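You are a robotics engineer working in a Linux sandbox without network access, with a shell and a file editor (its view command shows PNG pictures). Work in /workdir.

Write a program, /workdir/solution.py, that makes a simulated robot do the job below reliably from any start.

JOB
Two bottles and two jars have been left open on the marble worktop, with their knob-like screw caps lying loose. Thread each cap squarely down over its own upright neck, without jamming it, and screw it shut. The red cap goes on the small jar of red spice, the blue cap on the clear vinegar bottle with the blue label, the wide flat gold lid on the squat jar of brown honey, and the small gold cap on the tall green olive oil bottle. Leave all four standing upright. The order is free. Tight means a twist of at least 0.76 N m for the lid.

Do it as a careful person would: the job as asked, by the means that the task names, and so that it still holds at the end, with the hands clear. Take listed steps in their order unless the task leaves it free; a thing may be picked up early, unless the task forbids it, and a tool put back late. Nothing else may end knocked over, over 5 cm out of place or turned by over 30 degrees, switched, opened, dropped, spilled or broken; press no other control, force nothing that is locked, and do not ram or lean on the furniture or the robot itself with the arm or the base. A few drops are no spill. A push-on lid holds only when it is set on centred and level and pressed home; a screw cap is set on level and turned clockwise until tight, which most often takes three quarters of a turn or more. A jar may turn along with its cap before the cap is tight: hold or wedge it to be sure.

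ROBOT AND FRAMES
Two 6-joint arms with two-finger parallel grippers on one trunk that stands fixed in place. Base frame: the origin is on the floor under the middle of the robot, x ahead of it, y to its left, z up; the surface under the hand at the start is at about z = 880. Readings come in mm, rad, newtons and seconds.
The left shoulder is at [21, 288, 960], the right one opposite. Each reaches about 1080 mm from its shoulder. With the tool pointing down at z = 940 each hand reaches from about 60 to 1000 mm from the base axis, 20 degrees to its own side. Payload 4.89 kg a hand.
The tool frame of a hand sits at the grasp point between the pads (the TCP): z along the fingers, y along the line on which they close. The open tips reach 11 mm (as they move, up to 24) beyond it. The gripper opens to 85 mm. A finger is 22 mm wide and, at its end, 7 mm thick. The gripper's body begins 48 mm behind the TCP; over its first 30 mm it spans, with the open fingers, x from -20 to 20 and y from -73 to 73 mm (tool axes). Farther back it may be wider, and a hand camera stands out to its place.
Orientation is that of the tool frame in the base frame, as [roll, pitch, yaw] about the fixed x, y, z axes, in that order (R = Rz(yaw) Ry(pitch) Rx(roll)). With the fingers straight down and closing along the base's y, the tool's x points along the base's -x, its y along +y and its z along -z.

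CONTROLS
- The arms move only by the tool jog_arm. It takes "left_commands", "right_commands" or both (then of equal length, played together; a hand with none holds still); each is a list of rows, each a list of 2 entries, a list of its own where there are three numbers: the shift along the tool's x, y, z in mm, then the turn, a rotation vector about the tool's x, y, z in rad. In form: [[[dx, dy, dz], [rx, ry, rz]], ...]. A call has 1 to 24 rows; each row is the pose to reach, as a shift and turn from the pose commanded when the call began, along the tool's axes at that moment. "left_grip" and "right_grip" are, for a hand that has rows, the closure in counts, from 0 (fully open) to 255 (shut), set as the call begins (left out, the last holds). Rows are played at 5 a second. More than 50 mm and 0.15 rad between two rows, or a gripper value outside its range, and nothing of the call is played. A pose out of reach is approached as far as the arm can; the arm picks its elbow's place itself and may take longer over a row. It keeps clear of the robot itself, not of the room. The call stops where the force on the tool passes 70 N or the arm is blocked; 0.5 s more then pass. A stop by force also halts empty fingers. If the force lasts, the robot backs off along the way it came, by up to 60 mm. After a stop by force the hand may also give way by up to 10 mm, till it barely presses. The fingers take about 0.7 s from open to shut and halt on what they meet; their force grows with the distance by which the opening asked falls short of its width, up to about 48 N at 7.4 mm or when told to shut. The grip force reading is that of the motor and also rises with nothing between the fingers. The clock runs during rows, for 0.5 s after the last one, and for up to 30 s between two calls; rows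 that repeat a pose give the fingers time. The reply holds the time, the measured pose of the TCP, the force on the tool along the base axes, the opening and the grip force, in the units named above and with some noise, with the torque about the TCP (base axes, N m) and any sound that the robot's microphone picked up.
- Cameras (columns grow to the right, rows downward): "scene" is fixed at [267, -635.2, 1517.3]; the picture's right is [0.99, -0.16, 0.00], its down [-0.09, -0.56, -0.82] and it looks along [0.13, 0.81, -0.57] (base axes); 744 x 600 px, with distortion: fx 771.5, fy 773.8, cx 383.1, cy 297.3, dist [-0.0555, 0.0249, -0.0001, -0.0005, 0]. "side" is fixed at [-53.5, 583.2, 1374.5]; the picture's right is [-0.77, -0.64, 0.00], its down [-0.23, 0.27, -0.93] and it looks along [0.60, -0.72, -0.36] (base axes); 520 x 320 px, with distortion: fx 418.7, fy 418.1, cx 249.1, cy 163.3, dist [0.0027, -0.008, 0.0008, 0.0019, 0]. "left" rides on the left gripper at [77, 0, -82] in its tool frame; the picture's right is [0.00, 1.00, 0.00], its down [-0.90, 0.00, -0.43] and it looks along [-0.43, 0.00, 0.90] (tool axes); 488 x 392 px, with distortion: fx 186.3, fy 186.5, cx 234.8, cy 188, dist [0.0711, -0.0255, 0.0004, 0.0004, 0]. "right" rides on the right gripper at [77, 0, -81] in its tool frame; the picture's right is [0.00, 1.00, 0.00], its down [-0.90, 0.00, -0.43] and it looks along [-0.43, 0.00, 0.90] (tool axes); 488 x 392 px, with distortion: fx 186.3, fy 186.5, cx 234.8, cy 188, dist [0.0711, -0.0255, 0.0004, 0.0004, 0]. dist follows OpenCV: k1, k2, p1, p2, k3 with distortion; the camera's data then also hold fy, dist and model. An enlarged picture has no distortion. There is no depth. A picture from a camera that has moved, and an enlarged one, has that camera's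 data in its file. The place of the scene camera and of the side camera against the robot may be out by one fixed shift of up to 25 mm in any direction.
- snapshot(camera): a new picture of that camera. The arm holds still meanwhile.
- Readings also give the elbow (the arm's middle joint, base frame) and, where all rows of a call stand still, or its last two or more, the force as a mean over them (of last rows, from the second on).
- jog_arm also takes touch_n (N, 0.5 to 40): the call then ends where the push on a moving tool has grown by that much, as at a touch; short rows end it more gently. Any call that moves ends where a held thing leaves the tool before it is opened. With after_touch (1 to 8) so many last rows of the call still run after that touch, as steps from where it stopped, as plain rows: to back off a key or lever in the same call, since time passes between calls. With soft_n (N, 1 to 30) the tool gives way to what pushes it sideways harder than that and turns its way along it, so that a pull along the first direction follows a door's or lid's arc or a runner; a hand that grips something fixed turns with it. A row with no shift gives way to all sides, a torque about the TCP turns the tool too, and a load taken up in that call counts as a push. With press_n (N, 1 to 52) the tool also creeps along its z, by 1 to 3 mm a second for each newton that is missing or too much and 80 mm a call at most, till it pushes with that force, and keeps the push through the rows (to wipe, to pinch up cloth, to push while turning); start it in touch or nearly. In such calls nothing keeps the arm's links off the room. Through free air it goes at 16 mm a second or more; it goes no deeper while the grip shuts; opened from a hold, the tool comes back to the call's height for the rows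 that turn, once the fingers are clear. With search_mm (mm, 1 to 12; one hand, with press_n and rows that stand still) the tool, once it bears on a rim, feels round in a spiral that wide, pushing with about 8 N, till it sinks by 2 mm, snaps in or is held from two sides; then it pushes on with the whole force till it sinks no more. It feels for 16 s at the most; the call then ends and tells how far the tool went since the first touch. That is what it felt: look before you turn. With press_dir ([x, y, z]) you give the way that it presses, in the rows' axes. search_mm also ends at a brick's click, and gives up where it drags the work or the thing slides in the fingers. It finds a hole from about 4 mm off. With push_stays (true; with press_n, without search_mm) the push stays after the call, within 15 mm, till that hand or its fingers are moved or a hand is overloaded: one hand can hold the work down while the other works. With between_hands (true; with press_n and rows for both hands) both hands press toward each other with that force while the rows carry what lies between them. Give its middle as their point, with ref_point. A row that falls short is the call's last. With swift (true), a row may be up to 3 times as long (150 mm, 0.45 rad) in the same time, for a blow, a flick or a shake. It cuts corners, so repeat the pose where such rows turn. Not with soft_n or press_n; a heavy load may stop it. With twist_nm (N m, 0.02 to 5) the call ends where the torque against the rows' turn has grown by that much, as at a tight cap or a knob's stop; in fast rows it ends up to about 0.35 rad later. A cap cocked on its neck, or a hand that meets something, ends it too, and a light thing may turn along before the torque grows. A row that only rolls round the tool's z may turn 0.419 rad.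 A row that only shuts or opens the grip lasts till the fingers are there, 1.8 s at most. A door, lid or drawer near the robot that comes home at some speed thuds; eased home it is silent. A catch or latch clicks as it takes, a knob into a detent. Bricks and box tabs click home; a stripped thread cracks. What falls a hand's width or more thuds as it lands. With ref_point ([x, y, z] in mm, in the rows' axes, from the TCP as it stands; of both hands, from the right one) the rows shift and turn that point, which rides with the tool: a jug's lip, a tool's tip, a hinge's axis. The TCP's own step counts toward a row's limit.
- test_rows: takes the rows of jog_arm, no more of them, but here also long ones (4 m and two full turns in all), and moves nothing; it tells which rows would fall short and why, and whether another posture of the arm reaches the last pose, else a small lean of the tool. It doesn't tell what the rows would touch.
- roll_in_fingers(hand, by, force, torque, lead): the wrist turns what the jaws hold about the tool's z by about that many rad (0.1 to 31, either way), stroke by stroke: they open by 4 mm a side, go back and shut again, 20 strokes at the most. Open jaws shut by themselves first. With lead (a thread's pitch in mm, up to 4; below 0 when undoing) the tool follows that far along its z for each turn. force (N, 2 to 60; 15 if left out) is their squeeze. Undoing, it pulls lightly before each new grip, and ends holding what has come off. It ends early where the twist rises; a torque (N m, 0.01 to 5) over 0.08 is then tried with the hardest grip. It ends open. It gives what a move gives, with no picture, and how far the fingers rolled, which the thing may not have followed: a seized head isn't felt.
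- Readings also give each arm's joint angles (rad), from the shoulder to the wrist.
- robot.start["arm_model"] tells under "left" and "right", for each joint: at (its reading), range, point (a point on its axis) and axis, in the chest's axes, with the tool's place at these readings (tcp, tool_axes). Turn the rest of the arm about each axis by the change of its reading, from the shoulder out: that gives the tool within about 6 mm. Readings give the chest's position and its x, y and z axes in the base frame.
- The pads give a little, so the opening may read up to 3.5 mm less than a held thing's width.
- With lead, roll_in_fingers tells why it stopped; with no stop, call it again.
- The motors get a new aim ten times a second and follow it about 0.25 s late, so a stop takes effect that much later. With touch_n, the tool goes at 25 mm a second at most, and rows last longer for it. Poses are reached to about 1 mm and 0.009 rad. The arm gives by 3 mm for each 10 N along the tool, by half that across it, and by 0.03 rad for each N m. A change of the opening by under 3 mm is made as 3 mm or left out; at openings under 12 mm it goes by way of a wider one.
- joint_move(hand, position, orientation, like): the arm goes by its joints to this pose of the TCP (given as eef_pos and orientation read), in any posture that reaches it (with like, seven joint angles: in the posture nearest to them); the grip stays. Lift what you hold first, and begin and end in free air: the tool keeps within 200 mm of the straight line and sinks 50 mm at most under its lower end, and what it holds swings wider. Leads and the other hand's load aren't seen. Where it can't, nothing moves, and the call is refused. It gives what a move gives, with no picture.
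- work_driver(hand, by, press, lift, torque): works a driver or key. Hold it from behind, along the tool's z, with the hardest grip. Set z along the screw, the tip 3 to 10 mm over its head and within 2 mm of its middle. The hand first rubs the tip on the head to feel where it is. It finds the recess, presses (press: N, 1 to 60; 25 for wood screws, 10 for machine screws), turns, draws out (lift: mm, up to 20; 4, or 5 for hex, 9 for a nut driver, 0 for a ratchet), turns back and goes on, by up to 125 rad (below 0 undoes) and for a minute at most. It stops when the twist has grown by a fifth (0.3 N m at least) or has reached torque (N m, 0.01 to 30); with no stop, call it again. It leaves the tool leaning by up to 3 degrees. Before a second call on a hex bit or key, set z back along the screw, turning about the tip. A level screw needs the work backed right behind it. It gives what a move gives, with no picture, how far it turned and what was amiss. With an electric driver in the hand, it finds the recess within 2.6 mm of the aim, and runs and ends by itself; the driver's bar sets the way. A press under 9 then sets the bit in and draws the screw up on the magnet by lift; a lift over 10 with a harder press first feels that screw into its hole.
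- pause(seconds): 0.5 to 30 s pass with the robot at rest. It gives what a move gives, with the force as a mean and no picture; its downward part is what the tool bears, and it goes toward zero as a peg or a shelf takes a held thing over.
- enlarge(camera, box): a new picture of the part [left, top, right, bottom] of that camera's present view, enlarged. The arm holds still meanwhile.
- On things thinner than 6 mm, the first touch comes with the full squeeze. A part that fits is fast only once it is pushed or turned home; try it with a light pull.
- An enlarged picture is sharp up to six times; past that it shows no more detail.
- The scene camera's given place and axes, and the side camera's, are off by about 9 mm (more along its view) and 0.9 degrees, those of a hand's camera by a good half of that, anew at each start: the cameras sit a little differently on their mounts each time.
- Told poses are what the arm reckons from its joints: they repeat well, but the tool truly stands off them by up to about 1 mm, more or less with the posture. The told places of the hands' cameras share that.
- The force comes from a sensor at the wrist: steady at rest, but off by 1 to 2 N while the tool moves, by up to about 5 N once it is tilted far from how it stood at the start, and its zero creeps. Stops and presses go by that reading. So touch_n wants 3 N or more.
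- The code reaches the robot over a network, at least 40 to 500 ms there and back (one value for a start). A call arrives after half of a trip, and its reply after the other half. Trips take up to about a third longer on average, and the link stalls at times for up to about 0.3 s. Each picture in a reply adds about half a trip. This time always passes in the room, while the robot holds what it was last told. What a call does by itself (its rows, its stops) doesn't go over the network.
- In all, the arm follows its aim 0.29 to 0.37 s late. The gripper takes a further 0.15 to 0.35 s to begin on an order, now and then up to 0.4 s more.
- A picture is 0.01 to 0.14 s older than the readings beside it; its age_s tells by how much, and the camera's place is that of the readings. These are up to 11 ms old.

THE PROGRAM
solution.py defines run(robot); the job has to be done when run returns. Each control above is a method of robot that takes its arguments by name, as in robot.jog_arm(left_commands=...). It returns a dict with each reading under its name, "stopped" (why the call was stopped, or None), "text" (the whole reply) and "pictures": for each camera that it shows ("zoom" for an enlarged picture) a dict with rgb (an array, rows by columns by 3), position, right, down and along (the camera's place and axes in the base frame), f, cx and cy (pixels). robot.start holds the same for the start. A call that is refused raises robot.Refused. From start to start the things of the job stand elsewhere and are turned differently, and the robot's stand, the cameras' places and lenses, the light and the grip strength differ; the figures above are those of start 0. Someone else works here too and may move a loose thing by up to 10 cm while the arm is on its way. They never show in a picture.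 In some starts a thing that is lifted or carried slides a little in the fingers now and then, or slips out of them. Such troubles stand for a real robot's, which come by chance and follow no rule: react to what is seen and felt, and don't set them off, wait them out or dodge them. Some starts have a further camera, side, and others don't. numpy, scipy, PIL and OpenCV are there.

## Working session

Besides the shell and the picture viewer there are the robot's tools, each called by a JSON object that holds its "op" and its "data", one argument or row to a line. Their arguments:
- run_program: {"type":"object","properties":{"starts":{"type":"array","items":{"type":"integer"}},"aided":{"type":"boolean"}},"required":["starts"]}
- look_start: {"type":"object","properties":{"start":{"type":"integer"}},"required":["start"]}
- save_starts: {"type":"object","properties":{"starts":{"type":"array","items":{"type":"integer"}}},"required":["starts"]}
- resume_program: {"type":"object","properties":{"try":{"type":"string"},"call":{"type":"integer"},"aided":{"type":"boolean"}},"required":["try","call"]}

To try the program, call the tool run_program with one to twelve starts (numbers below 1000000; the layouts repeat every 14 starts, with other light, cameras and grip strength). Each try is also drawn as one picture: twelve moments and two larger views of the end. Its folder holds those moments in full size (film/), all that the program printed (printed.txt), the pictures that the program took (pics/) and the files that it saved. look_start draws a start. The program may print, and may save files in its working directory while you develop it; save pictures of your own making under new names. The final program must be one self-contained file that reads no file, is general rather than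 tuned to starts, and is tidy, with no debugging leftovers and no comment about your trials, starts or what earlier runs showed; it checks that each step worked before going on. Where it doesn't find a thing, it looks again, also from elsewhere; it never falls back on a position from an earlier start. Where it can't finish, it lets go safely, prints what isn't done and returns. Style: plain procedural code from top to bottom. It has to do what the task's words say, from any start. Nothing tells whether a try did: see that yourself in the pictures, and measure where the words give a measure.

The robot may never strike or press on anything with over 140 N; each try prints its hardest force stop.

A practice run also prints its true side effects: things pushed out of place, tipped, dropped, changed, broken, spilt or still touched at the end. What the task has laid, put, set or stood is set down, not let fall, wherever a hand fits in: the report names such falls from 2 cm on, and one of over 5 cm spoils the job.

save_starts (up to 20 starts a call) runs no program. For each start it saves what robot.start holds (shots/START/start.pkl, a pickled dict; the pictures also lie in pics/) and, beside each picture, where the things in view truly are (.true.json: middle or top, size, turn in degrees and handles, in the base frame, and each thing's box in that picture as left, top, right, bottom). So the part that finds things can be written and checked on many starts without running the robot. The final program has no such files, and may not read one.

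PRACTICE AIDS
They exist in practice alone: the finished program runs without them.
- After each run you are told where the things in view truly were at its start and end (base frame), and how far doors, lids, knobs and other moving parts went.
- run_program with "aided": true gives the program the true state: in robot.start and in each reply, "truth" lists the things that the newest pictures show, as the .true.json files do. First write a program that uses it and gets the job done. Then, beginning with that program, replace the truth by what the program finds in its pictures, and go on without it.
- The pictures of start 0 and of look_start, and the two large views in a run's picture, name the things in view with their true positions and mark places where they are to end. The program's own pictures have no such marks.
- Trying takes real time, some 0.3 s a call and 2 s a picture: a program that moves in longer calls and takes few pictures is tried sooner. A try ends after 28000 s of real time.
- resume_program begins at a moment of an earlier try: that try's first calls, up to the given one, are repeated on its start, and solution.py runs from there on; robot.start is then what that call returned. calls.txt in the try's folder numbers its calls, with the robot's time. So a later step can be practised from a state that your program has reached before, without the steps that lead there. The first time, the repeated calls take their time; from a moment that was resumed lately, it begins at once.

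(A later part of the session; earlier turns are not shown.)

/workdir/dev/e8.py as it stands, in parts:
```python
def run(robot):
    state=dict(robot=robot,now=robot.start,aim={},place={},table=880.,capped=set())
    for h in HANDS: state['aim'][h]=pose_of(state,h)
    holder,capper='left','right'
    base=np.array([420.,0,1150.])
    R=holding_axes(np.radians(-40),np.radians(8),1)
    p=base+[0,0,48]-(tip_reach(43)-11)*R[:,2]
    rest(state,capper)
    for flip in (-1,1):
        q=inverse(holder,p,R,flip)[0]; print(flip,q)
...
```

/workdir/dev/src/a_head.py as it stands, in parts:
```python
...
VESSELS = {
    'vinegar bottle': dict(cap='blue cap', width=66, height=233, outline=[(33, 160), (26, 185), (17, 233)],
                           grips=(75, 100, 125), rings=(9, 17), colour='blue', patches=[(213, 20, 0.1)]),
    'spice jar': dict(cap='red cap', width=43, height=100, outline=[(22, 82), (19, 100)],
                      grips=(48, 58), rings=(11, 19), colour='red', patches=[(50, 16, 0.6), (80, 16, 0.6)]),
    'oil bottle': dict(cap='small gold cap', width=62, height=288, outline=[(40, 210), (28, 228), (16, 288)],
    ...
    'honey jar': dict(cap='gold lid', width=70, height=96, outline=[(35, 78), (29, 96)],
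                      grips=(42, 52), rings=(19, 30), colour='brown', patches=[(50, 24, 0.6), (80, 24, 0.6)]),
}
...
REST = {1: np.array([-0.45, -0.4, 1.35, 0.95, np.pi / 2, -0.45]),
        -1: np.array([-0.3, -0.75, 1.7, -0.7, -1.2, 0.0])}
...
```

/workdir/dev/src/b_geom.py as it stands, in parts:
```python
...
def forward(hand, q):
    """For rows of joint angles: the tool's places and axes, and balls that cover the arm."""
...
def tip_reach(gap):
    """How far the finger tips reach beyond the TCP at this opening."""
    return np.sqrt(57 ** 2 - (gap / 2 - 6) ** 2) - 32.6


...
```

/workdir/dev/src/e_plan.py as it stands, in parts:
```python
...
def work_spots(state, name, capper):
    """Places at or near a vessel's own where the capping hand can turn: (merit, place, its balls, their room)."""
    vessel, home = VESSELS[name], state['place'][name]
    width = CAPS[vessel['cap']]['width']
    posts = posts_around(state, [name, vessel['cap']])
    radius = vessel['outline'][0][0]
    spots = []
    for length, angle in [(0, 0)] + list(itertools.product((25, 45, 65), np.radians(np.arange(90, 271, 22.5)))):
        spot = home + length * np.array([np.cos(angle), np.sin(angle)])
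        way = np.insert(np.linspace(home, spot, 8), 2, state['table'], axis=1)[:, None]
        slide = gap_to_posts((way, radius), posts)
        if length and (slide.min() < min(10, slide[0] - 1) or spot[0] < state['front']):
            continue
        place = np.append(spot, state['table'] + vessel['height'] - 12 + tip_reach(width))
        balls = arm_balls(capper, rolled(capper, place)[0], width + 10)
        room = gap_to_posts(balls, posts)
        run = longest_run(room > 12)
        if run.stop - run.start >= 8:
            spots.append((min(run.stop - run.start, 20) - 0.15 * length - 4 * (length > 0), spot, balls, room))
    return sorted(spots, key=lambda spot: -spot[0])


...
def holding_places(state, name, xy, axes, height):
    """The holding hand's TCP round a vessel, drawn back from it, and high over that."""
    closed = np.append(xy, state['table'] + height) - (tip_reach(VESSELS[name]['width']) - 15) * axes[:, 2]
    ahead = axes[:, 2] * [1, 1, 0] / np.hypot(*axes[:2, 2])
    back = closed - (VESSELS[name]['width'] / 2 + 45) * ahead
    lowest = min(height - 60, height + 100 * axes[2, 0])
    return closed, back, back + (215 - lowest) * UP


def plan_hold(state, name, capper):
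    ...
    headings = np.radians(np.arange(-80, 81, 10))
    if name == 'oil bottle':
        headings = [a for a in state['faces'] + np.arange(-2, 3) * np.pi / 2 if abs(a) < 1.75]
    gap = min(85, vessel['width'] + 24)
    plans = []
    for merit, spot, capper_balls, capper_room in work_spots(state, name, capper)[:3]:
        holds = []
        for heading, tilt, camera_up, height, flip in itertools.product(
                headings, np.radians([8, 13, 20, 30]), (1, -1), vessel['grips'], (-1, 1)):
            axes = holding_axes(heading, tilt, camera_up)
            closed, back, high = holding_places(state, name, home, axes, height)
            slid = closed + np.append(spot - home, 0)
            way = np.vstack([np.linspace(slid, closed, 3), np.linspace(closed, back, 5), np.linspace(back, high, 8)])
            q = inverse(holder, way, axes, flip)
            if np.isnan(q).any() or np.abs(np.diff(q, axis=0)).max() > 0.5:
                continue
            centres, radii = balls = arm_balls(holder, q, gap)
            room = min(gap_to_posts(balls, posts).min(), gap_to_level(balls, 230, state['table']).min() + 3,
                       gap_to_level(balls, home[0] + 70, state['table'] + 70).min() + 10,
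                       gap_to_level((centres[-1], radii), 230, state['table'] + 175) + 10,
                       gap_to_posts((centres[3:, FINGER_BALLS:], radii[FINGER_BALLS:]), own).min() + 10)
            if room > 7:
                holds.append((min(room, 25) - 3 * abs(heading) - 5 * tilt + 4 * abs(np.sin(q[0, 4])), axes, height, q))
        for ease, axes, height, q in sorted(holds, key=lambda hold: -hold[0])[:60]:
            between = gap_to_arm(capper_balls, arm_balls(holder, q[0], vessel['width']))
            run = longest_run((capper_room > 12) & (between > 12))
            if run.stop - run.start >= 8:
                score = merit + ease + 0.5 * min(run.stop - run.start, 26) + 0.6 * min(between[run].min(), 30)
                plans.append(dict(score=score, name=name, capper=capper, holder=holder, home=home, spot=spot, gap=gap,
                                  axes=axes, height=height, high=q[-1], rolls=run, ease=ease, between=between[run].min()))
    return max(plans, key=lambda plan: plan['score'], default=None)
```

{"op": "run_program", "data": {
  "starts": [0]
}}

```text
start 0: the program crashed; ended at 12 s after 5 calls; force stops 0; side effects: none; picture: runs/010_start0/film.png
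truly, at the start (base frame, mm): spice jar middle [447.0, -11.0, 930.0], turned 130.0 degrees; honey jar middle [536.0, 95.0, 928.0], turned -90.0 degrees; bottle of white vinegar middle [492.0, -223.0, 996.0], turned 58.0 degrees; olive oil bottle middle [522.0, 183.0, 1024.0], turned -110.0 degrees; lid middle [370.0, -100.0, 889.0], turned 90.0 degrees
truly, at the end (base frame, mm): spice jar middle [447.0, -11.0, 930.0], turned 130.0 degrees; honey jar middle [536.0, 95.0, 928.0], turned -90.0 degrees; bottle of white vinegar middle [492.0, -223.0, 996.0], turned 58.0 degrees; olive oil bottle middle [522.0, 183.0, 1024.0], turned -110.0 degrees; lid middle [370.0, 40.0, 889.0], turned 90.0 degrees; lid middle [370.0, -100.0, 889.0], turned 90.0 degrees; lid middle [380.0, 150.0, 887.0], turned 90.0 degrees; lid middle [380.0, 270.0, 890.0], turned 90.0 degrees; egg middle [630.0, -191.0, 904.0], turned 77.0 degrees; salt mill top middle [610.0, -510.0, 1009.0], turned to 0.0 degrees (shut 0.0, open 360.0); egg middle [629.0, -246.0, 904.0], turned 77.0 degrees
truly, parts that move: salt mill top turns from 0 (shut) to 360 (open) degrees: 0 at the start, 0 to 0 on the way, 0 at the end
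-1 [ 0.54596962 -0.23239239  1.90880613 -0.03561958 -1.42012645 -0.02133859]
1 [nan nan nan nan nan nan]
holder [0.23570336 0.33769446 0.234014  ] clock: 11.7
left_eef_pos: [411.7, 7.5, 1199.8]
left_orientation: [3.12, -1.435, -0.677]
left_force: [-1.4, -1.3, 0.0]
left_mean force: [-1.52, -1.18, -0.01]
left_wrist_torque: [0.11, -0.06, 0.25]
left
Traceback (most recent call last):
  File "solution.py", line 729, in run
    travel(state,capper,c+[0,0,120],axes[15],gap=49)
    ~~~~~~^^^^^^^^^^^^^^^^^^^^^^^^^^^^^^^^^^^^^^^^^^
  File "solution.py", line 309, in travel
    raise RuntimeError(f'there is no clear way for the {hand} hand')
RuntimeError: there is no clear way for the right hand
```

```bash
cd /workdir/dev; sed -i 's/table=880\./table=1000./' e8.py; ./build.sh src/a_head.py src/b_geom.py src/c_move.py src/d_see.py src/e_plan.py e8.py
```

```text
(no output)
```

{"op": "run_program", "data": {
  "starts": [0],
  "aided": true
}}

```text
start 0: the program crashed; ended at 3 s after 1 calls; force stops 0; side effects: none; picture: runs/011_start0/film.png
truly, at the start (base frame, mm): spice jar middle [447.0, -11.0, 930.0], turned 130.0 degrees; honey jar middle [536.0, 95.0, 928.0], turned -90.0 degrees; bottle of white vinegar middle [492.0, -223.0, 996.0], turned 58.0 degrees; olive oil bottle middle [522.0, 183.0, 1024.0], turned -110.0 degrees; lid middle [370.0, -100.0, 889.0], turned 90.0 degrees
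truly, at the end (base frame, mm): spice jar middle [447.0, -11.0, 930.0], turned 130.0 degrees; honey jar middle [536.0, 95.0, 928.0], turned -90.0 degrees; bottle of white vinegar middle [492.0, -223.0, 996.0], turned 58.0 degrees; olive oil bottle middle [522.0, 183.0, 1024.0], turned -110.0 degrees; salt mill top middle [610.0, -510.0, 1009.0], turned to 0.0 degrees (shut 0.0, open 360.0)
truly, parts that move: salt mill top turns from 0 (shut) to 360 (open) degrees: 0 at the start, 0 to 0 on the way, 0 at the end
-1 [ 0.54596962 -0.23239239  1.90880613 -0.03561958 -1.42012645 -0.02133859]
1 [nan nan nan nan nan nan]
Traceback (most recent call last):
  File "solution.py", line 725, in run
    swing(state,holder,q); grip(state,holder,43)
    ~~~~~^^^^^^^^^^^^^^^^
  File "solution.py", line 343, in swing
    route = swing_route(state, hand, goal)
  File "solution.py", line 336, in swing_route
    raise RuntimeError(f'there is no clear way for the {hand} arm')
RuntimeError: there is no clear way for the left arm
```

```bash
cd /workdir/dev; sed -i 's/table=1000\./table=880./; s/^    travel(state,capper,c+/    state["table"]=1000.\n    travel(state,capper,c+/' e8.py; ./build.sh src/a_head.py src/b_geom.py src/c_move.py src/d_see.py src/e_plan.py e8.py
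```

```text
(no output)
```

{"op": "run_program", "data": {
  "starts": [0],
  "aided": true
}}

```text
start 0: the program ran to its end; ended at 49 s after 31 calls; force stops 0; side effects: none; picture: runs/012_start0/film.png
truly, at the start (base frame, mm): spice jar middle [447.0, -11.0, 930.0], turned 130.0 degrees; honey jar middle [536.0, 95.0, 928.0], turned -90.0 degrees; bottle of white vinegar middle [492.0, -223.0, 996.0], turned 58.0 degrees; olive oil bottle middle [522.0, 183.0, 1024.0], turned -110.0 degrees; lid middle [370.0, -100.0, 889.0], turned 90.0 degrees
truly, at the end (base frame, mm): spice jar middle [447.0, -11.0, 930.0], turned 130.0 degrees; honey jar middle [536.0, 95.0, 928.0], turned -90.0 degrees; bottle of white vinegar middle [492.0, -223.0, 996.0], turned 58.0 degrees; olive oil bottle middle [522.0, 183.0, 1024.0], turned -110.0 degrees; lid middle [370.0, 40.0, 889.0], turned 90.0 degrees; lid middle [370.0, -100.0, 889.0], turned 90.0 degrees; lid middle [380.0, 150.0, 887.0], turned 90.0 degrees; lid middle [380.0, 270.0, 890.0], turned 90.0 degrees; egg middle [630.0, -191.0, 904.0], turned 77.0 degrees; egg middle [629.0, -246.0, 904.0], turned 77.0 degrees
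truly, parts that move: salt mill top turns from 0 (shut) to 360 (open) degrees: 0 at the start, 0 to 0 on the way, 0 at the end
t_orientation: [-3.133, -1.429, -0.709]
left_force: [-1.4, -1.4, 0.1]
left_mean force: [-1.52, -1.34, 0.03]
left_wrist_torque: [0.11, -0.08, 0.27]
lef
15 [47. 38. 29. 24. 19. 18. 17. 16. 14. 13. 10.  7.  4. -1.] every row is in reach
17 [51. 45. 38. 33. 29. 28. 27. 24. 19. 15. 11.  8.  5. -2.] every row is in reach
19 [59. 54. 51. 47. 37. 33. 28. 23. 19. 15. 11.  7.  5. -3.] every row is in reach
21 [70. 66. 59. 50. 41. 36. 32. 28. 23. 18. 13.  8.  4. -6.] every row is in reach
23 [60. 55. 52. 47. 37. 33. 28. 24. 19. 15. 11.  8.  5. -3.] every row is in reach
40 None [ 0.1         0.         40.22175517] clock: 28.3
left_eef_pos: [411.4, 7.5, 1199.9]
left_orientation: [-3.133, -1.429, -0.709]
left_force: [-2.0, -1.3, 0.2]
left_wrist_torque: [0.13, -0.0
20 None [ 0.         -0.3        20.12175517] clock: 30.2
left_eef_pos: [411.4, 7.5, 1199.9]
left_orientation: [-3.133, -1.429, -0.709]
left_force: [-2.2, -1.5, 0.2]
left_wrist_torque: [0.12, -0.0
10 None [ 0.2        -0.2        10.02175517] clock: 31.6
left_eef_pos: [411.4, 7.5, 1199.9]
left_orientation: [-3.133, -1.429, -0.709]
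left_force: [-2.1, -1.4, 0.2]
left_wrist_torque: [0.12, -0.0
0 None [0.         0.         0.02175517] clock: 33.1
left_eef_pos: [411.4, 7.5, 1199.9]
left_orientation: [-3.133, -1.429, -0.709]
left_force: [-1.8, -1.5, 0.3]
left_wrist_torque: [0.14, -0.0
22 None [0. 0. 0.] [21.] clock: 34.9
left_eef_pos: [411.4, 7.5, 1199.9]
left_orientation: [-3.133, -1.429, -0.709]
left_force
20 None [0. 0. 0.] [22.] clock: 36.5
left_eef_pos: [411.4, 7.5, 1199.8]
left_orientation: [-3.133, -1.429, -0.709]
left_force
18 None [0. 0. 0.] [19.] clock: 38.2
left_eef_pos: [411.4, 7.5, 1199.9]
left_orientation: [-3.133, -1.429, -0.709]
left_force
16 None [0.1 0.  0. ] [18.] clock: 39.9
left_eef_pos: [411.4, 7.5, 1199.9]
left_orientation: [-3.133, -1.429, -0.709]
left_force
14 None [0. 0. 0.] [13.] clock: 41.5
left_eef_pos: [411.4, 7.5, 1199.9]
left_orientation: [-3.133, -1.429, -0.707]
left_force
12 None [0.1 0.  0. ] [14.] clock: 43.2
left_eef_pos: [411.4, 7.5, 1199.9]
left_orientation: [-3.133, -1.429, -0.709]
left_force
10 None [0.1 0.  0. ] [20.] clock: 44.8
left_eef_pos: [411.4, 7.5, 1199.9]
left_orientation: [-3.133, -1.429, -0.709]
left_force
8 None [0.1 0.  0. ] [18.] clock: 46.5
left_eef_pos: [411.4, 7.5, 1199.9]
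left_orientation: [-3.133, -1.429, -0.709]
left_force
6 None [ 0.3  0.1 -0.1] [22.] clock: 48.1
left_eef_pos: [411.5, 7.5, 1199.8]
left_orientation: [-3.133, -1.429, -0.707]
left_force
```

```bash
cd /workdir; ls runs/012_start0/pics; python3 - <<'E'
import cv2,glob
fs=sorted(glob.glob('/workdir/runs/012_start0/pics/*scene.png'))
import numpy as np
ims=[cv2.imread(f) for f in fs[-2:]]
cv2.imwrite('/tmp/a.png',np.hstack(ims))
E
```

```text
000_left.json
000_left.png
000_right.json
000_right.png
000_scene.json
000_scene.png
000_side.json
000_side.png
025_scene.json
025_scene.png
037_scene.json
037_scene.png
```

View /tmp/a.png

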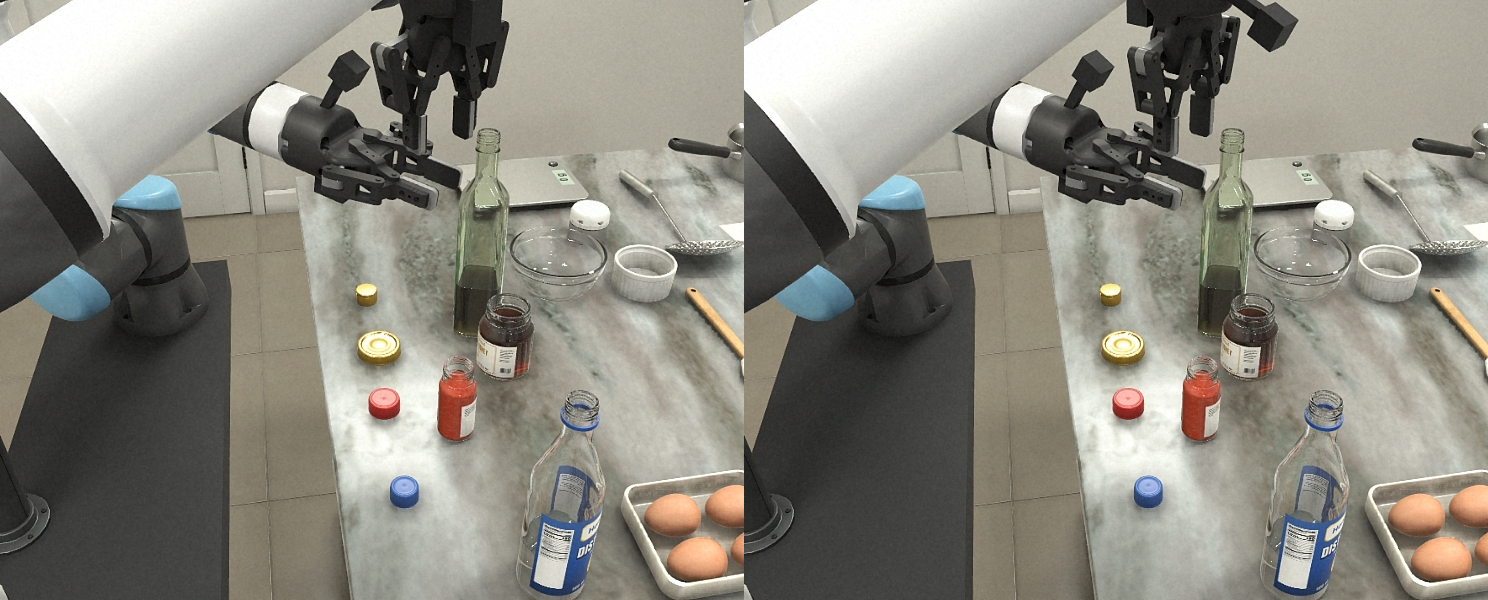

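```bash
cd /workdir/dev; python3 - <<'E'
import re
s=open('src/e_plan.py').read()
s=s.replace("(tip_reach(VESSELS[name]['width']) - 15)","(tip_reach(VESSELS[name]['width']) - 11)")
s=s.replace("np.radians([8, 13, 20, 30])","np.radians([4, 8, 13, 20, 30])")
s=s.replace("[:60]:","[:150]:").replace("(between > 12)","(between > 8)").replace("""            if run.stop - run.start >= 8:
                score""","""            if run.stop - run.start >= 7:
                score""")
open('src/e_plan.py','w').write(s)
s=open('src/a_head.py').read()
s=s.replace("grips=(48, 58)","grips=(48, 56)").replace("grips=(42, 52)","grips=(48, 56)")
open('src/a_head.py','w').write(s)
E
time python3 t6.py | tail -52
```

```text
0 vin l: 79 pick35 sh0 az0 t4 u1 h75 q5=-2.0 n30 e28 b70 r2 4s | r: 78 pick44 sh0 az-20 t4 u1 h75 q5=-2.3 n30 e27 b70 r2 3s
0 spi l: 60 pick28 sh0 az10 t8 u1 h56 q5=-2.4 n30 e20 b12 r2 2s | r: 60 pick29 sh0 az-20 t8 u1 h56 q5=-2.1 n30 e20 b12 r2 3s
0 oil l: 70 pick48 sh0 az-20 t20 u1 h125 q5=2.8 n30 e19 b38 rX 2s | r: 78 pick44 sh0 az-20 t4 u1 h125 q5=-1.2 n30 e27 b74 r2 1s
0 hon l: none | r: none
1 vin l: none | r: 78 pick31 sh0 az-20 t4 u1 h75 q5=-2.4 n30 e27 b70 r2 3s
1 spi l: 60 pick44 sh0 az10 t8 u1 h56 q5=-2.0 n30 e20 b12 r2 2s | r: 59 pick36 sh0 az-20 t8 u1 h56 q5=-2.3 n30 e19 b12 r2 2s
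1 oil l: 75 pick51 sh0 az68 t4 u1 h160 q5=-0.8 n30 e24 b53 r2 1s | r: 78 pick46 sh0 az-22 t4 u1 h160 q5=-1.0 n30 e27 b53 r2 1s
1 hon l: 49 pick68 sh0 az10 t8 u1 h56 q5=-2.2 n8 e19 b10 r2 2s | r: 53 pick45 sh0 az-20 t20 u1 h48 q5=-2.0 n7 e24 b8 r2 2s
3 vin l: none | r: 77 pick77 sh0 az-40 t4 u1 h75 q5=-2.0 n30 e26 b70 r2 2s
3 spi l: 60 pick50 sh0 az10 t8 u1 h56 q5=-2.1 n30 e20 b12 r2 2s | r: 58 pick43 sh0 az-10 t8 u1 h56 q5=-2.4 n30 e18 b12 r2 2s
3 oil l: 77 pick49 sh0 az15 t4 u1 h125 q5=-2.4 n30 e26 b74 r2 1s | r: 69 pick52 sh25 az15 t4 u1 h90 q5=-2.5 n30 e26 b101 r2 1s
3 hon l: 39 pick50 sh25 az0 t8 u1 h56 q5=-2.5 n7 e18 b10 rX 5s | r: 51 pick31 sh0 az-40 t20 u1 h48 q5=-1.2 n7 e23 b8 r2 2s
4 vin l: 80 pick16 sh0 az0 t4 u1 h75 q5=-2.0 n30 e29 b70 r2 3s | r: 78 pick16 sh0 az-20 t4 u1 h125 q5=-2.4 n30 e27 b44 r2 3s
4 spi l: 60 pick30 sh0 az10 t8 u1 h56 q5=-2.1 n26 e20 b12 r2 2s | r: 56 pick29 sh0 az-20 t8 u1 h56 q5=-2.3 n20 e19 b12 r2 2s
4 oil l: 77 pick28 sh0 az-3 t4 u1 h125 q5=-2.8 n30 e26 b49 rX 3s | r: 79 pick28 sh0 az-3 t4 u1 h125 q5=-1.9 n30 e28 b74 r2 1s
4 hon l: 43 pick45 sh25 az10 t13 u1 h48 q5=-2.3 n7 e19 b13 r2 2s | r: 51 pick31 sh0 az-20 t13 u1 h48 q5=-2.0 n8 e19 b13 r2 2s
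5 vin l: 71 pick43 sh25 az-10 t4 u1 h75 q5=-2.1 n30 e28 b70 r2 3s | r: 77 pick61 sh0 az-30 t4 u1 h75 q5=-2.2 n30 e26 b70 r2 3s
5 spi l: 60 pick57 sh0 az10 t8 u1 h56 q5=-2.2 n30 e20 b12 r2 2s | r: 60 pick52 sh0 az-20 t8 u1 h56 q5=-2.3 n30 e19 b12 r2 2s
5 oil l: 77 pick51 sh0 az4 t4 u1 h160 q5=-2.7 n30 e26 b48 rX 3s | r: 78 pick50 sh0 az4 t4 u1 h160 q5=-2.2 n30 e27 b53 r2 1s
5 hon l: 48 pick20 sh0 az20 t8 u1 h56 q5=-2.3 n10 e18 b8 r2 2s | r: 51 pick21 sh0 az-20 t13 u1 h48 q5=-1.8 n8 e20 b13 r2 2s
6 vin l: none | r: 77 pick46 sh0 az-40 t4 u1 h125 q5=-2.1 n30 e26 b44 rX 5s
6 spi l: 60 pick25 sh0 az10 t8 u1 h56 q5=-2.1 n30 e20 b12 r2 2s | r: 59 pick44 sh0 az-20 t8 u1 h56 q5=-2.3 n30 e19 b12 r2 2s
6 oil l: 77 pick25 sh0 az9 t4 u1 h125 q5=-2.6 n30 e26 b74 rX 3s | r: 77 pick24 sh0 az9 t4 u1 h90 q5=-2.7 n30 e26 b95 rX 3s
6 hon l: none | r: 42 pick59 sh0 az10 t4 u1 h56 q5=-2.8 n7 e11 b12 rX 4s
7 vin l: 72 pick29 sh25 az0 t4 u1 h75 q5=-1.6 n30 e29 b70 r2 3s | r: 78 pick28 sh0 az-20 t4 u1 h75 q5=-2.4 n30 e27 b70 r2 3s
7 spi l: 60 pick17 sh0 az20 t8 u1 h56 q5=-2.1 n30 e20 b12 r2 3s | r: 59 pick19 sh0 az-20 t8 u1 h56 q5=-2.2 n30 e19 b12 r2 2s
7 oil l: 76 pick43 sh0 az57 t4 u1 h160 q5=-1.3 n30 e25 b53 r2 0s | r: none
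7 hon l: 50 pick49 sh0 az20 t13 u1 h48 q5=-2.2 n7 e19 b12 r2 2s | r: 53 pick32 sh0 az-20 t20 u1 h48 q5=-1.5 n7 e24 b8 r2 2s
8 vin l: none | r: 77 pick32 sh0 az-40 t4 u1 h75 q5=-2.0 n30 e26 b70 r2 2s
8 spi l: 61 pick31 sh0 az0 t8 u1 h56 q5=-2.3 n30 e20 b12 r2 2s | r: 59 pick33 sh0 az-30 t8 u1 h56 q5=-2.2 n30 e19 b12 r2 2s
8 oil l: 76 pick55 sh0 az53 t4 u1 h160 q5=-1.2 n30 e25 b53 r2 1s | r: 76 pick49 sh0 az-37 t4 u1 h90 q5=-0.7 n30 e25 b101 r2 1s
8 hon l: 45 pick57 sh25 az20 t20 u1 h48 q5=-1.9 n7 e24 b8 r2 2s | r: 52 pick49 sh0 az-30 t20 u1 h48 q5=-1.9 n7 e24 b8 r2 2s
9 vin l: 68 pick73 sh45 az-10 t4 u1 h75 q5=-1.9 n30 e28 b70 r2 2s | r: 78 pick80 sh0 az-30 t4 u1 h75 q5=-2.2 n30 e27 b70 r2 3s
9 spi l: 60 pick11 sh0 az20 t8 u1 h56 q5=-2.1 n30 e20 b12 r2 3s | r: 60 pick11 sh0 az-20 t8 u1 h56 q5=-2.1 n30 e20 b12 r2 3s
9 oil l: 77 pick18 sh0 az18 t4 u1 h160 q5=-2.4 n30 e26 b53 r2 1s | r: 66 pick18 sh45 az18 t4 u1 h125 q5=-2.5 n30 e26 b74 r2 1s
9 hon l: 40 pick32 sh25 az20 t13 u1 h48 q5=-2.2 n7 e19 b12 r2 2s | r: 48 pick42 sh0 az10 t8 u1 h56 q5=-2.5 n7 e18 b10 rX 4s
10 vin l: 79 pick20 sh0 az10 t4 u1 h75 q5=-1.8 n30 e28 b70 r2 3s | r: 77 pick20 sh0 az-10 t4 u1 h100 q5=-2.7 n30 e26 b52 rX 5s
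10 spi l: 60 pick23 sh0 az20 t8 u1 h56 q5=-2.1 n30 e20 b12 r2 2s | r: 59 pick6 sh0 az-30 t8 u1 h56 q5=-2.1 n30 e19 b12 r2 2s
10 oil l: 77 pick37 sh0 az5 t4 u1 h90 q5=-2.7 n30 e26 b82 rX 3s | r: 78 pick30 sh0 az5 t4 u1 h125 q5=-2.4 n30 e27 b74 r2 1s
10 hon l: 34 pick44 sh25 az20 t4 u1 h56 q5=-2.2 n12 e12 b10 r2 2s | r: 39 pick36 sh25 az10 t8 u1 h56 q5=-2.7 n7 e18 b10 rX 4s
11 vin l: 61 pick17 sh65 az60 t20 u1 h75 q5=1.2 n30 e23 b34 r2 1s | r: 77 pick9 sh0 az-50 t4 u1 h75 q5=-1.9 n30 e26 b70 rX 5s
11 spi l: 60 pick7 sh0 az20 t8 u1 h56 q5=-2.2 n30 e20 b12 r2 2s | r: 59 pick7 sh0 az-40 t8 u1 h56 q5=-2.0 n30 e19 b12 r2 2s
11 oil l: 74 pick11 sh0 az71 t8 u1 h160 q5=-0.9 n30 e23 b44 r2 1s | r: 72 pick12 sh0 az-19 t20 u1 h125 q5=-0.9 n30 e21 b38 r2 0s
11 hon l: 40 pick20 sh45 az20 t13 u1 h48 q5=-2.2 n8 e19 b13 r2 2s | r: 50 pick33 sh0 az0 t13 u1 h48 q5=-2.6 n7 e19 b12 rX 4s
12 vin l: 73 pick51 sh0 az70 t20 u-1 h125 q5=-0.4 n30 e22 b41 r2 3s | r: 62 pick53 sh0 az30 t20 u-1 h125 q5=2.8 n30 e11 b41 r2 3s
12 spi l: 52 pick22 sh25 az20 t8 u1 h56 q5=-2.1 n27 e19 b12 r2 2s | r: 51 pick23 sh25 az-20 t8 u1 h56 q5=-2.3 n25 e19 b12 r2 2s
12 oil l: 72 pick28 sh0 az78 t13 u1 h160 q5=-0.8 n30 e21 b33 r2 0s | r: none
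12 hon l: 35 pick41 sh65 az10 t13 u1 h48 q5=-2.5 n7 e19 b12 rX 4s | r: 49 pick52 sh0 az0 t8 u1 h56 q5=-2.4 n8 e19 b10 r2 2s
13 vin l: 80 pick10 sh0 az0 t4 u1 h100 q5=-1.6 n30 e29 b55 r2 3s | r: 77 pick10 sh0 az-30 t4 u1 h75 q5=-2.2 n30 e26 b70 r2 2s
13 spi l: 66 pick16 sh0 az20 t20 u-1 h48 q5=-2.3 n30 e26 b12 r2 2s | r: 59 pick16 sh0 az-40 t8 u1 h56 q5=-2.0 n30 e19 b12 r2 2s
13 oil l: 77 pick51 sh0 az9 t4 u1 h90 q5=-2.6 n30 e26 b98 rX 3s | r: 77 pick14 sh0 az9 t4 u1 h160 q5=-2.7 n30 e26 b52 rX 3s
13 hon l: none | r: 43 pick28 sh0 az-30 t4 u1 h56 q5=-1.8 n11 e12 b9 r2 2s
real	3m45.247s
user	3m43.888s
sys	0m1.183s
```

```bash
cd /workdir/dev; cat e6.py; cat e4.py e5.py; cat base.py; python3 - <<'E'
exec(open('t6.py').read().split("if __name__")[0])
for f in (1,-1): print(forward('left',REST[f])[:2])
E
```

```text
SIDE={'left':1,'right':-1}
def line(h,p,R,step=45.,hold=1,grip=None):
    """straight move, roll taken the way that joint 6 allows"""
    p0,R0=pose(S.r,h); q0=joints(S.r,h); q1=inverse(h,p,R,1)[0]
    assert np.isfinite(q1).all(), (h,p)
    n=int(np.ceil(max(np.linalg.norm(p-p0)/step, np.abs(q1-q0).max()/0.10, (abs(q1[5]-q0[5])+abs(q1[0]-q0[0]))/0.13,1)))
    _,Rs,_,_=forward(h,np.linspace(q0,q1,n+1)[1:]); ps=np.linspace(p0,p,n+1)[1:]
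    for i in range(0,n,20):
        pa,Ra=(p0,R0) if i==0 else (ps[i-1],Rs[i-1])
        rows=[[(Ra.T@(a-pa)).tolist(),Rot.from_matrix(Ra.T@b).as_rotvec().tolist()] for a,b in zip(ps[i:i+20],Rs[i:i+20])]
        rel(h,rows+rows[-1:]*hold,grip=grip)
def shot(h,box,tag,log):
    r=S.robot.enlarge(camera=h,box=[float(b) for b in box]); c=dict(r['pictures']['zoom'])
    c['rgb']=cv2.imencode('.png',c['rgb'])[1]
    log.append(dict(hand=h,tag=tag,cam=c,pose=pose(S.r,h),q=joints(S.r,h),truth=r.get('truth')))
def run(robot):
    init(robot); log=[]
    tr={t['name']:t for t in robot.start['truth']}
    places={k:np.array(tr[n]['centre'][:2]) for k,n in dict(spice='spice jar',honey='honey jar',vinegar='bottle of white vinegar',oil='olive oil bottle').items()}
    caps=dict(spice_cap=(370,40),vinegar_cap=(370,-100),honey_cap=(380,150),oil_cap=(380,270))
    tr["lid"]=[t for t in robot.start["truth"] if t["name"]=="lid"][0]; print([t for t in robot.start["truth"] if t["name"]=="lid"])
    which="oil_cap" if tr["lid"]["size"][2]==20 else {32:"vinegar_cap",39:"spice_cap",60:"honey_cap"}[int(tr["lid"]["size"][0])]
    sh=np.array(tr['lid']['centre'][:2])-caps[which]
    places.update({k:v+sh for k,v in caps.items()})
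    posts=posts_of(places)
    park=lambda h: line(h,np.array([330,420*SIDE[h],1300.]),DOWN)
    park('right')
    for h in ('left','right'):
        s=SIDE[h]
        for i,(x,y,z,roll,pitch) in enumerate([(430,100,1270,0,0),(430,100,1270,85,0),(430,100,1270,-85,0),(430,100,1270,-165,0),(570,150,1280,0,25),(330,150,1270,0,-20),(430,330,1270,0,0)]):
            line(h,np.array([x,y*s,z],float),Rz(np.radians(roll*s))@Ry(np.radians(pitch))@DOWN,hold=2)
            shot(h,[113,40,357,236],f'survey{i}',log)
        for k in (['oil','honey','honey_cap','oil_cap'] if h=='left' else ['vinegar','spice','spice_cap','vinegar_cap']):
            top=TABLE+(KIND[k[:-4]]['cap'][1] if k.endswith('cap') else KIND[k]['height'])
            for rep in range(2):
              done=False
              for dz in range(150,400,20):
                for roll in ([0,30,-30,60,-60,90,-90] if rep==0 else [-130*s,-90*s,90*s,130*s,-50*s,50*s]):
                    R=Rz(np.radians(roll))@DOWN
                    p=np.array([*(places[k]+np.random.uniform(-5,5,2)*(rep==0)),top+dz])-R@[77,0,-81]
                    q=inverse(h,p+np.arange(0,max(1250-p[2],1),30)[:,None]*EZ,np.tile(R,(len(np.arange(0,max(1250-p[2],1),30)),1,1)),1)
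                    if np.isfinite(q).all() and room_clear(*balls_of(h,q,85),posts).min()>25: done=True; break
                if done: break
              line(h,np.array([p[0],p[1],max(p[2],1250)]),R); line(h,p,R,hold=2)
              w=488/4.
              shot(h,[235-w/2,99-w*.4016,235+w/2,99+w*.4016],k,log)
              line(h,np.array([p[0],p[1],max(p[2],1250)]),R)
        park(h)
    pickle.dump(dict(log=log,places=places,start={h:pose(robot.start,h) for h in SIDE},yaw=tr['olive oil bottle']['yaw']),open('data.pkl','wb'))
def brief(tag,h):
    r=S.r; o=other(h)
    tr=[(t['centre'],t['yaw'],t['tilt']) for t in r.get('truth',[]) if t['name']=='lid' and t['centre'][2]>900]
    print(tag, r[h+'_eef_pos'], r[h+'_orientation'], 'F',r[h+'_force'],'Tz',r[h+'_wrist_torque'][2],'gap',r[h+'_finger_gap'],'| F', r[o+'_force'], 'Tz', r[o+'_wrist_torque'][2], tr,
      [l for l in r['text'].split('\n') if not l.startswith(('left_','right_','chest','clock','left joints','right joints','stopped'))])
def run(robot):
    init(robot)
    h='right'
    rel(h,[[[0,0,0],[0,0,0]]]*5,press_n=6); brief('press',h)
    for i in range(9):
        rel(h,[[[0,0,0],[0,0,0.1*k]] for k in (1,2,3,3)],press_n=6,twist_nm=1.0); brief(i,h)
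    for s in range(3):
        rel(h,[[[0,0,0],[0,0,0]]],grip=cnt(42)); brief('open',h)
        rel(h,[[[0,0,0],[0,0,-0.4*k]] for k in range(1,8)]); brief('back',h)
        rel(h,[[[0,0,0],[0,0,0]]],grip=255); brief('shut',h)
        for i in range(9):
            r=rel(h,[[[0,0,0],[0,0,0.1*k]] for k in (1,2,3,3)],press_n=6,twist_nm=1.0); brief(i,h)
            if abs(r[h+'_wrist_torque'][2])>1.0: return
def run(robot):
    init(robot)
    h='right'
    for i in range(3):
        note(robot.pause(seconds=1.5)); brief('pause',h)
    rel(h,[[[0,0,0],[0,0,0]]],grip=cnt(42)); brief('open',h)
    rel(h,[[[0,0,-2],[0,0,-0.14*k]] for k in range(1,12)]); brief('back',h)
    rel(h,[[[0,0,0],[0,0,0]]],grip=255); brief('shut',h)
    for i in range(22):
        r=rel(h,[[[0,0,0],[0,0,0.03*k]] for k in (1,2,2)]); brief(i,h)
    for i in range(6):
        r=rel(h,[[[0,0,0],[0,0,0.1*k]] for k in (1,2,3,4)]); brief(i,h)
import numpy as np, cv2, time, pickle
from scipy.spatial.transform import Rotation as Rot

def rpy(o): return Rot.from_euler('xyz', o).as_matrix()
def pose(r, h): return np.array(r[h+'_eef_pos'], float), rpy(r[h+'_orientation'])
def Rz(a): return Rot.from_rotvec([0,0,a]).as_matrix()
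def Ry(a): return Rot.from_rotvec([0,a,0]).as_matrix()
def Rx(a): return Rot.from_rotvec([a,0,0]).as_matrix()
DOWN = np.diag([-1.,1,-1])
class S: pass
def init(robot):
    S.robot = robot; S.r = robot.start
    S.cmd = {h: pose(robot.start, h) for h in ('left','right')}
def rows_to(h, p, R, step=45., ang=0.14, hold=0):
    p0,R0 = S.cmd[h]
    d = R0.T@(np.array(p)-p0); w = Rot.from_matrix(R0.T@R).as_rotvec()
    n = max(1,int(np.ceil(max(np.linalg.norm(d)/step, np.linalg.norm(w)/ang))))
    return [[(d*k/n).tolist(), (w*k/n).tolist()] for k in list(range(1,n+1))+[n]*hold]
def move(h, p, R, grip=None, step=45., ang=0.14, hold=0, **kw):
    while True:
        rows = rows_to(h,p,R,step,ang,hold); part = rows[:24]
        a = {h+'_commands': part}
        if grip is not None: a[h+'_grip']=grip
        t=time.time()
        r = S.r = S.robot.jog_arm(**a, **kw)
        p0,R0 = S.cmd[h]
        S.cmd[h] = (p0+R0@np.array(part[-1][0]), R0@Rot.from_rotvec(part[-1][1]).as_matrix())
        if r['stopped'] or kw:
            S.cmd[h] = pose(r,h)
            if r['stopped']: print('STOPPED', r['stopped']); return r
        if len(rows)<=24: return r
(array([[ 346.42,  409.54, 1337.47]]), array([[[-1., -0., -0.],
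        [ 0.,  1., -0.],
        [ 0., -0., -1.]]]))
(array([[ 360.62,  280.94, 1381.46]]), array([[[ 0.08, -0.07,  0.99],
        [ 0.02, -1.  , -0.07],
        [ 1.  ,  0.03, -0.07]]]))
```

```bash
cd /workdir; ls runs; for d in runs/00[5-7]*; do echo == $d; head -c 3500 $d/printed.txt; done
```

```text
002_start0
003_start0
004_start0
005_start0
006_start0
007_start0
007_start10
008_start0
008_start10
009_start0
010_start0
011_start0
012_start0
== runs/005_start0
press [492.7, -223.1, 1126.4] [-3.138, 0.0, -3.139] F [0.1, 0.3, 5.1] Tz -0.03 gap 31.4 | F [-2.8, -2.5, 0.4] Tz 0.34 [([492.0, -223.0, 1111.0], 100.0, 0)] []
0 [492.8, -223.3, 1126.2] [-3.14, 0.003, 2.848] F [-0.9, -0.3, 6.7] Tz 0.02 gap 31.4 | F [-2.2, -2.0, 0.3] Tz 0.25 [([492.0, -223.0, 1110.0], 83.0, 0)] []
1 [492.7, -223.4, 1126.0] [-3.138, 0.004, 2.548] F [0.1, -0.1, 4.0] Tz 0.02 gap 30.7 | F [-2.4, -1.7, 0.4] Tz 0.24 [([492.0, -223.0, 1110.0], 66.0, 0)] []
2 [492.6, -223.7, 1125.7] [3.14, 0.002, 2.248] F [-1.0, -0.8, 6.1] Tz 0.03 gap 31.4 | F [-2.1, -1.6, 0.5] Tz 0.23 [([492.0, -223.0, 1110.0], 49.0, 0)] []
3 [492.4, -223.3, 1125.5] [3.141, 0.005, 1.942] F [-1.7, -1.7, 7.2] Tz 0.04 gap 30.7 | F [-1.0, -0.8, -0.2] Tz 0.16 [([492.0, -223.0, 1110.0], 32.0, 0)] []
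4 [492.1, -223.8, 1125.3] [-3.14, 0.002, 1.646] F [-1.7, -1.7, 6.4] Tz 0.01 gap 30.7 | F [-1.8, -1.2, 0.0] Tz 0.19 [([492.0, -223.0, 1110.0], 15.0, 0)] []
5 [491.7, -223.4, 1125.1] [-3.136, 0.003, 1.344] F [-0.9, -1.2, 4.4] Tz 0.03 gap 31.4 | F [-1.4, -0.1, -0.1] Tz 0.18 [([492.0, -222.0, 1109.0], -2.0, 0)] []
6 [492.0, -223.6, 1124.9] [-3.136, 0.005, 1.047] F [-1.6, -1.0, 4.7] Tz 0.03 gap 31.4 | F [-0.5, -0.3, 0.0] Tz 0.16 [([492.0, -223.0, 1109.0], -19.0, 0)] []
7 [491.9, -223.6, 1124.7] [-3.138, 0.003, 0.745] F [-2.2, -0.9, 7.5] Tz 0.03 gap 31.4 | F [0.1, -0.4, -0.5] Tz 0.16 [([492.0, -223.0, 1109.0], -36.0, 0)] []
8 [491.3, -223.4, 1124.6] [-3.138, 0.0, 0.445] F [-2.4, -0.8, 7.3] Tz 0.04 gap 31.4 | F [-0.8, -0.5, -0.2] Tz 0.17 [([492.0, -223.0, 1109.0], -53.0, 0)] []
open [491.3, -223.4, 1124.6] [-3.138, 0.0, 0.444] F [0.0, 0.0, 0.1] Tz 0.0 gap 41.9 | F [-1.9, -1.4, -0.3] Tz 0.18 [([492.0, -223.0, 1109.0], -53.0, 0)] []
back [492.6, -222.8, 1122.0] [-3.14, -0.002, -3.042] F [-0.4, 0.4, -0.4] Tz 0.0 gap 41.9 | F [-1.9, -1.2, -0.2] Tz 0.16 [([492.0, -223.0, 1109.0], -53.0, 0)] []
shut [492.6, -223.0, 1122.0] [-3.14, -0.002, -3.044] F [-0.2, 0.1, 0.0] Tz -0.03 gap 31.4 | F [-2.0, -1.1, -0.1] Tz 0.16 [([492.0, -223.0, 1109.0], -53.0, 0)] []
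0 [492.5, -223.3, 1121.6] [-3.14, 0.002, 2.945] F [-0.5, 0.1, 6.3] Tz 0.02 gap 31.4 | F [-1.8, -1.7, -0.7] Tz 0.17 [([492.0, -223.0, 1109.0], -70.0, 0)] []
1 [492.2, -223.4, 1121.3] [-3.14, 0.004, 2.646] F [-0.5, -0.9, 6.8] Tz 0.01 gap 31.4 | F [-1.6, -1.4, -0.7] Tz 0.16 [([492.0, -223.0, 1108.0], -86.0, 0)] []
2 [492.3, -223.5, 1121.2] [-3.14, 0.004, 2.349] F [-0.6, -0.4, 5.0] Tz 0.04 gap 31.4 | F [-1.4, -1.5, 0.2] Tz 0.15 [([492.0, -223.0, 1108.0], -103.0, 0)] []
3 [492.0, -223.8, 1120.9] [3.14, 0.003, 2.046] F [-0.5, -0.6, 6.9] Tz 0.04 gap 31.4 | F [-1.6, -2.1, -0.1] Tz 0.2 [([492.0, -223.0, 1108.0], -121.0, 0)] []
4 [492.0, -223.4, 1120.8] [-3.142, 0.005, 1.746] F [0.0, -1.0, 4.9] Tz 0.03 gap 31.4 | F [-1.8, -0.5, 0.2] Tz 0.14 [([492.0, -223.0, 1108.0], -138.0, 0)] []
5 [491.8, -223.3, 1120.4] [-3.141, 0.005, 1.448] F [-0.4, -1.5, 4.8] Tz 0.17 gap 31.4 | F [-1.9, -1.1, 0.5] Tz 0.02 [([492.0, -223.0, 1108.0], -155.0, 0)] []
6 [491.9, -223.4, 1120.2] [-3.136, 0.005, 1.157] F [-1.7, -1.0, 6.6] Tz 0.31 gap 31.4 | F [-1.3, -0.7, 0.8] Tz -0.09 [([492.0, -223.0, 1108.0], -171.0, 0)] []
7 [491.9, -222.4, 1120.0] [-3.138, -0.003, 0.878] F [-0.4, 1.8, 7.4] Tz 1.01 gap 31.4 | F [-0.5, -0.6, 0.4] Tz -0.82 [([491.0, -223.0, 1108.0], -176.0, 0)] []
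== runs/006_start0
pause [492.0, -222.2, 1120.2] [-3.135, -0.003, 0.875] F [-0.2, 2.1, 7.6] Tz 0.9 gap 31.4 | F [-1.6, -0.6, 0.4] Tz -0.72 [([491.0, -223.0, 1108.0], -175.0, 0)] []
pause [492.0, -222.1, 1120.2] [-3.133, -0.005, 0.873] F [-0.4, 2.3, 7.6] Tz 0.85 gap 31.4 | F [-1.8, -0.5, 0.4] Tz -0.67 [([491.0, -223.0, 1108.0], -175.0, 0)] []
pause [491.9, -222.0, 1120.2] [-3.129, -0.007, 0.869] F [-0.7, 2.6, 7.4] Tz 0.73 gap 31.4 | F [-2.3, -0.5, 0.4] Tz -0.56 [([491.0, -223.0, 1108.0], -175.0, 0)] []
open [492.0, -222.0, 1120.2] [-3.126, -0.007, 0.873] F [-0.1, 0.1, 0.0] Tz 0.0 gap 42.2 | F [-2.7, -1.0, 0.3] Tz 0.34 [([492.0, -222.0, 1108.0], -173.0, 0)] []
back [492.6, -223.1, 1119.2] [-3.14, 0.0, 2.382] F [0.0, 0.9, -0.2] Tz 0.0 gap 42.2 | F [-2.5, -0.7, 0.4] Tz 0.31 [([492.0, -222.0, 1108.0], -173.0, 0)] []
shut [492.5, -223.3, 1119.4] [-3.138, 0.0, 2.381] F [0.1, 0.1, 0.2] Tz 0.01 gap 31.4 | F [-2.2, -0.8, 0.3] Tz 0.29 [([492.0, -222.0, 1108.0], -173.0, 0)] []
0 [492.3, -223.2, 1119.4] [-3.138, 0.0, 2.346] F [-0.7, -0.4, 0.1] Tz 0.78 gap 31.4 | F [-1.0, 0.5, 0.1] Tz -0.45 [([492.0, -222.0, 1108.0], -175.0, 0)] []
1 [492.3, -223.3, 1119.4] [-3.138, 0.0, 2.293] F [-0.5, -1.2, -0.2] Tz 0.99 gap 31.4 | F [-1.3, 0.8, 0.2] Tz -0.71 [([491.0, -222.0, 1108.0], -176.0, 0)] []
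2 [492.2, -223.4, 1119.4] [-3.137, 0.0, 2.238] F [-0.6, -1.0, -0.3] Tz 1.13 gap 31.4 | F [-1.2, 0.8, 0.0] Tz -0.81 [([491.0, -222.0, 1108.0], -176.0, 0)] []
3 [492.1, -223.3, 1119.4] [-3.138, -0.002, 2.171] F [-0.3, -0.5, -0.1] Tz 0.99 gap 31.7 | F [-1.2, 0.2, 0.0] Tz -0.7 [([492.0, -222.0, 1108.0], -176.0, 0)] []
4 [492.1, -223.1, 1119.5] [-3.138, -0.002, 2.114] F [-0.7, -0.4, 0.0] Tz 0.95 gap 31.7 | F [-1.4, 0.0, 0.1] Tz -0.66 [([491.0, -222.0, 1108.0], -176.0, 0)] []
5 [491.9, -223.1, 1119.5] [-3.14, -0.002, 2.046] F [0.0, -0.2, -0.3] Tz 0.88 gap 31.7 | F [-1.7, -0.1, 0.1] Tz -0.6 [([491.0, -222.0, 1108.0], -175.0, 0)] []
6 [492.3, -223.2, 1119.5] [-3.136, -0.002, 1.99] F [-0.8, -1.3, 0.3] Tz 0.78 gap 31.4 | F [-1.1, 0.3, 0.2] Tz -0.5 [([492.0, -222.0, 1108.0], -175.0, 0)] []
7 [492.1, -223.3, 1119.5] [-3.138, -0.001, 1.925] F [-0.3, -0.7, -0.6] Tz 0.74 gap 31.4 | F [-1.2, -0.1, 0.2] Tz -0.48 [([492.0, -222.0, 1108.0], -175.0, 0)] []
8 [492.0, -223.2, 1119.5] [-3.136, -0.001, 1.869] F [-0.5, -0.6, -0.3] Tz 0.87 gap 30.7 | F [-1.1, -0.3, 0.0] Tz -0.61 [([492.0, -222.0, 1108.0], -175.0, 0)] []
9 [492.4, -223.3, 1119.5] [-3.136, -0.002, 1.815] F [-1.6, -1.3, -0.2] Tz 1.04 gap 31.4 | F [0.0, 0.2, -0.2] Tz -0.75 [([492.0, -222.0, 1108.0], -176.0, 0)] []
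10 [492.0, -222.9, 1119.5] [-3.138, 0.003, 1.754] F [-0.9, -1.8, 0.1] Tz 1.07 gap 31.4 | F [-0.3, 1.6, -0.1] Tz -0.83 [([492.0, -222.0, 1108.0], -176.0, 0)] []
11 [492.3, -223.2, 1119.5] [-3.138, -0.002, 1.691] F [-1.7, -1.1, -0.4] Tz 0.99 gap 31.7 | F [0.0, 1.0, 0.0] Tz -0.75 [([492.0, -222.0, 1108.0], -176.0, 0)] []
12 [492.0, -223.2, 1119.4] [-3.138, -0.002, 1.628] F [-1.1, -0.3, -0.2] Tz 0.88 gap 31.7 | F [-0.5, 0.2, -0.1] Tz -0.65 [([492.0, -222.0, 1108.0], -175.0, 0)] []
13 [492.4, -223.4, 1119.5] [-3.136, 0.0, 1.565] F [-2.5, -1.4, -0.1] Tz 0.76 gap 31.4 | F [0.4, 0.2, 0.1] Tz -0.55 [([492.0, -222.0, 1108.0], -175.0, 0)] []
14 [492.1, -222.8, 1119.5] [-3.14, 0.004, 1.506] F [-1.2, -2.1, -0.4] Tz 0.66 gap 31.4 | F [-0.2, 0.8, 0.4] Tz -0.46 [([492.0, -222.0, 1108.0], -175.0, 0)] []
15 [492.1, -223.2, 1119.5] [-3.14, 0.0, 1.449] F [-1.1, -1.5, -0.6] Tz 0.85 gap 30.7 | F [0.2, 0.4, 0.4] Tz -0.64 [([492.0, -222.0, 1108.0], -175.0, 0)] []
== runs/007_start0
Traceback (most recent call last):
  File "solution.py", line 224, in run
    line(h,np.array([p[0],p[1],max(p[2],1250)]),R); line(h,p,R,hold=2)
    ~~~~^^^^^^^^^^^^^^^^^^^^^^^^^^^^^^^^^^^^^^^^^^
  File "solution.py", line 186, in line
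    assert np.isfinite(q1).all(), (h,p)
           ~~~~~~~~~~~~~~~~~~~^^
AssertionError: ('left', array([ 524.29400331,  101.93741641, 1477.        ]))
== runs/007_start10
Traceback (most recent call last):
  File "solution.py", line 224, in run
    line(h,np.array([p[0],p[1],max(p[2],1250)]),R); line(h,p,R,hold=2)
    ~~~~^^^^^^^^^^^^^^^^^^^^^^^^^^^^^^^^^^^^^^^^^^
  File "solution.py", line 186, in line
    assert np.isfinite(q1).all(), (h,p)
           ~~~~~~~~~~~~~~~~~~~^^
AssertionError: ('left', array([ 453.21741617,  106.12135042, 1477.        ]))
```

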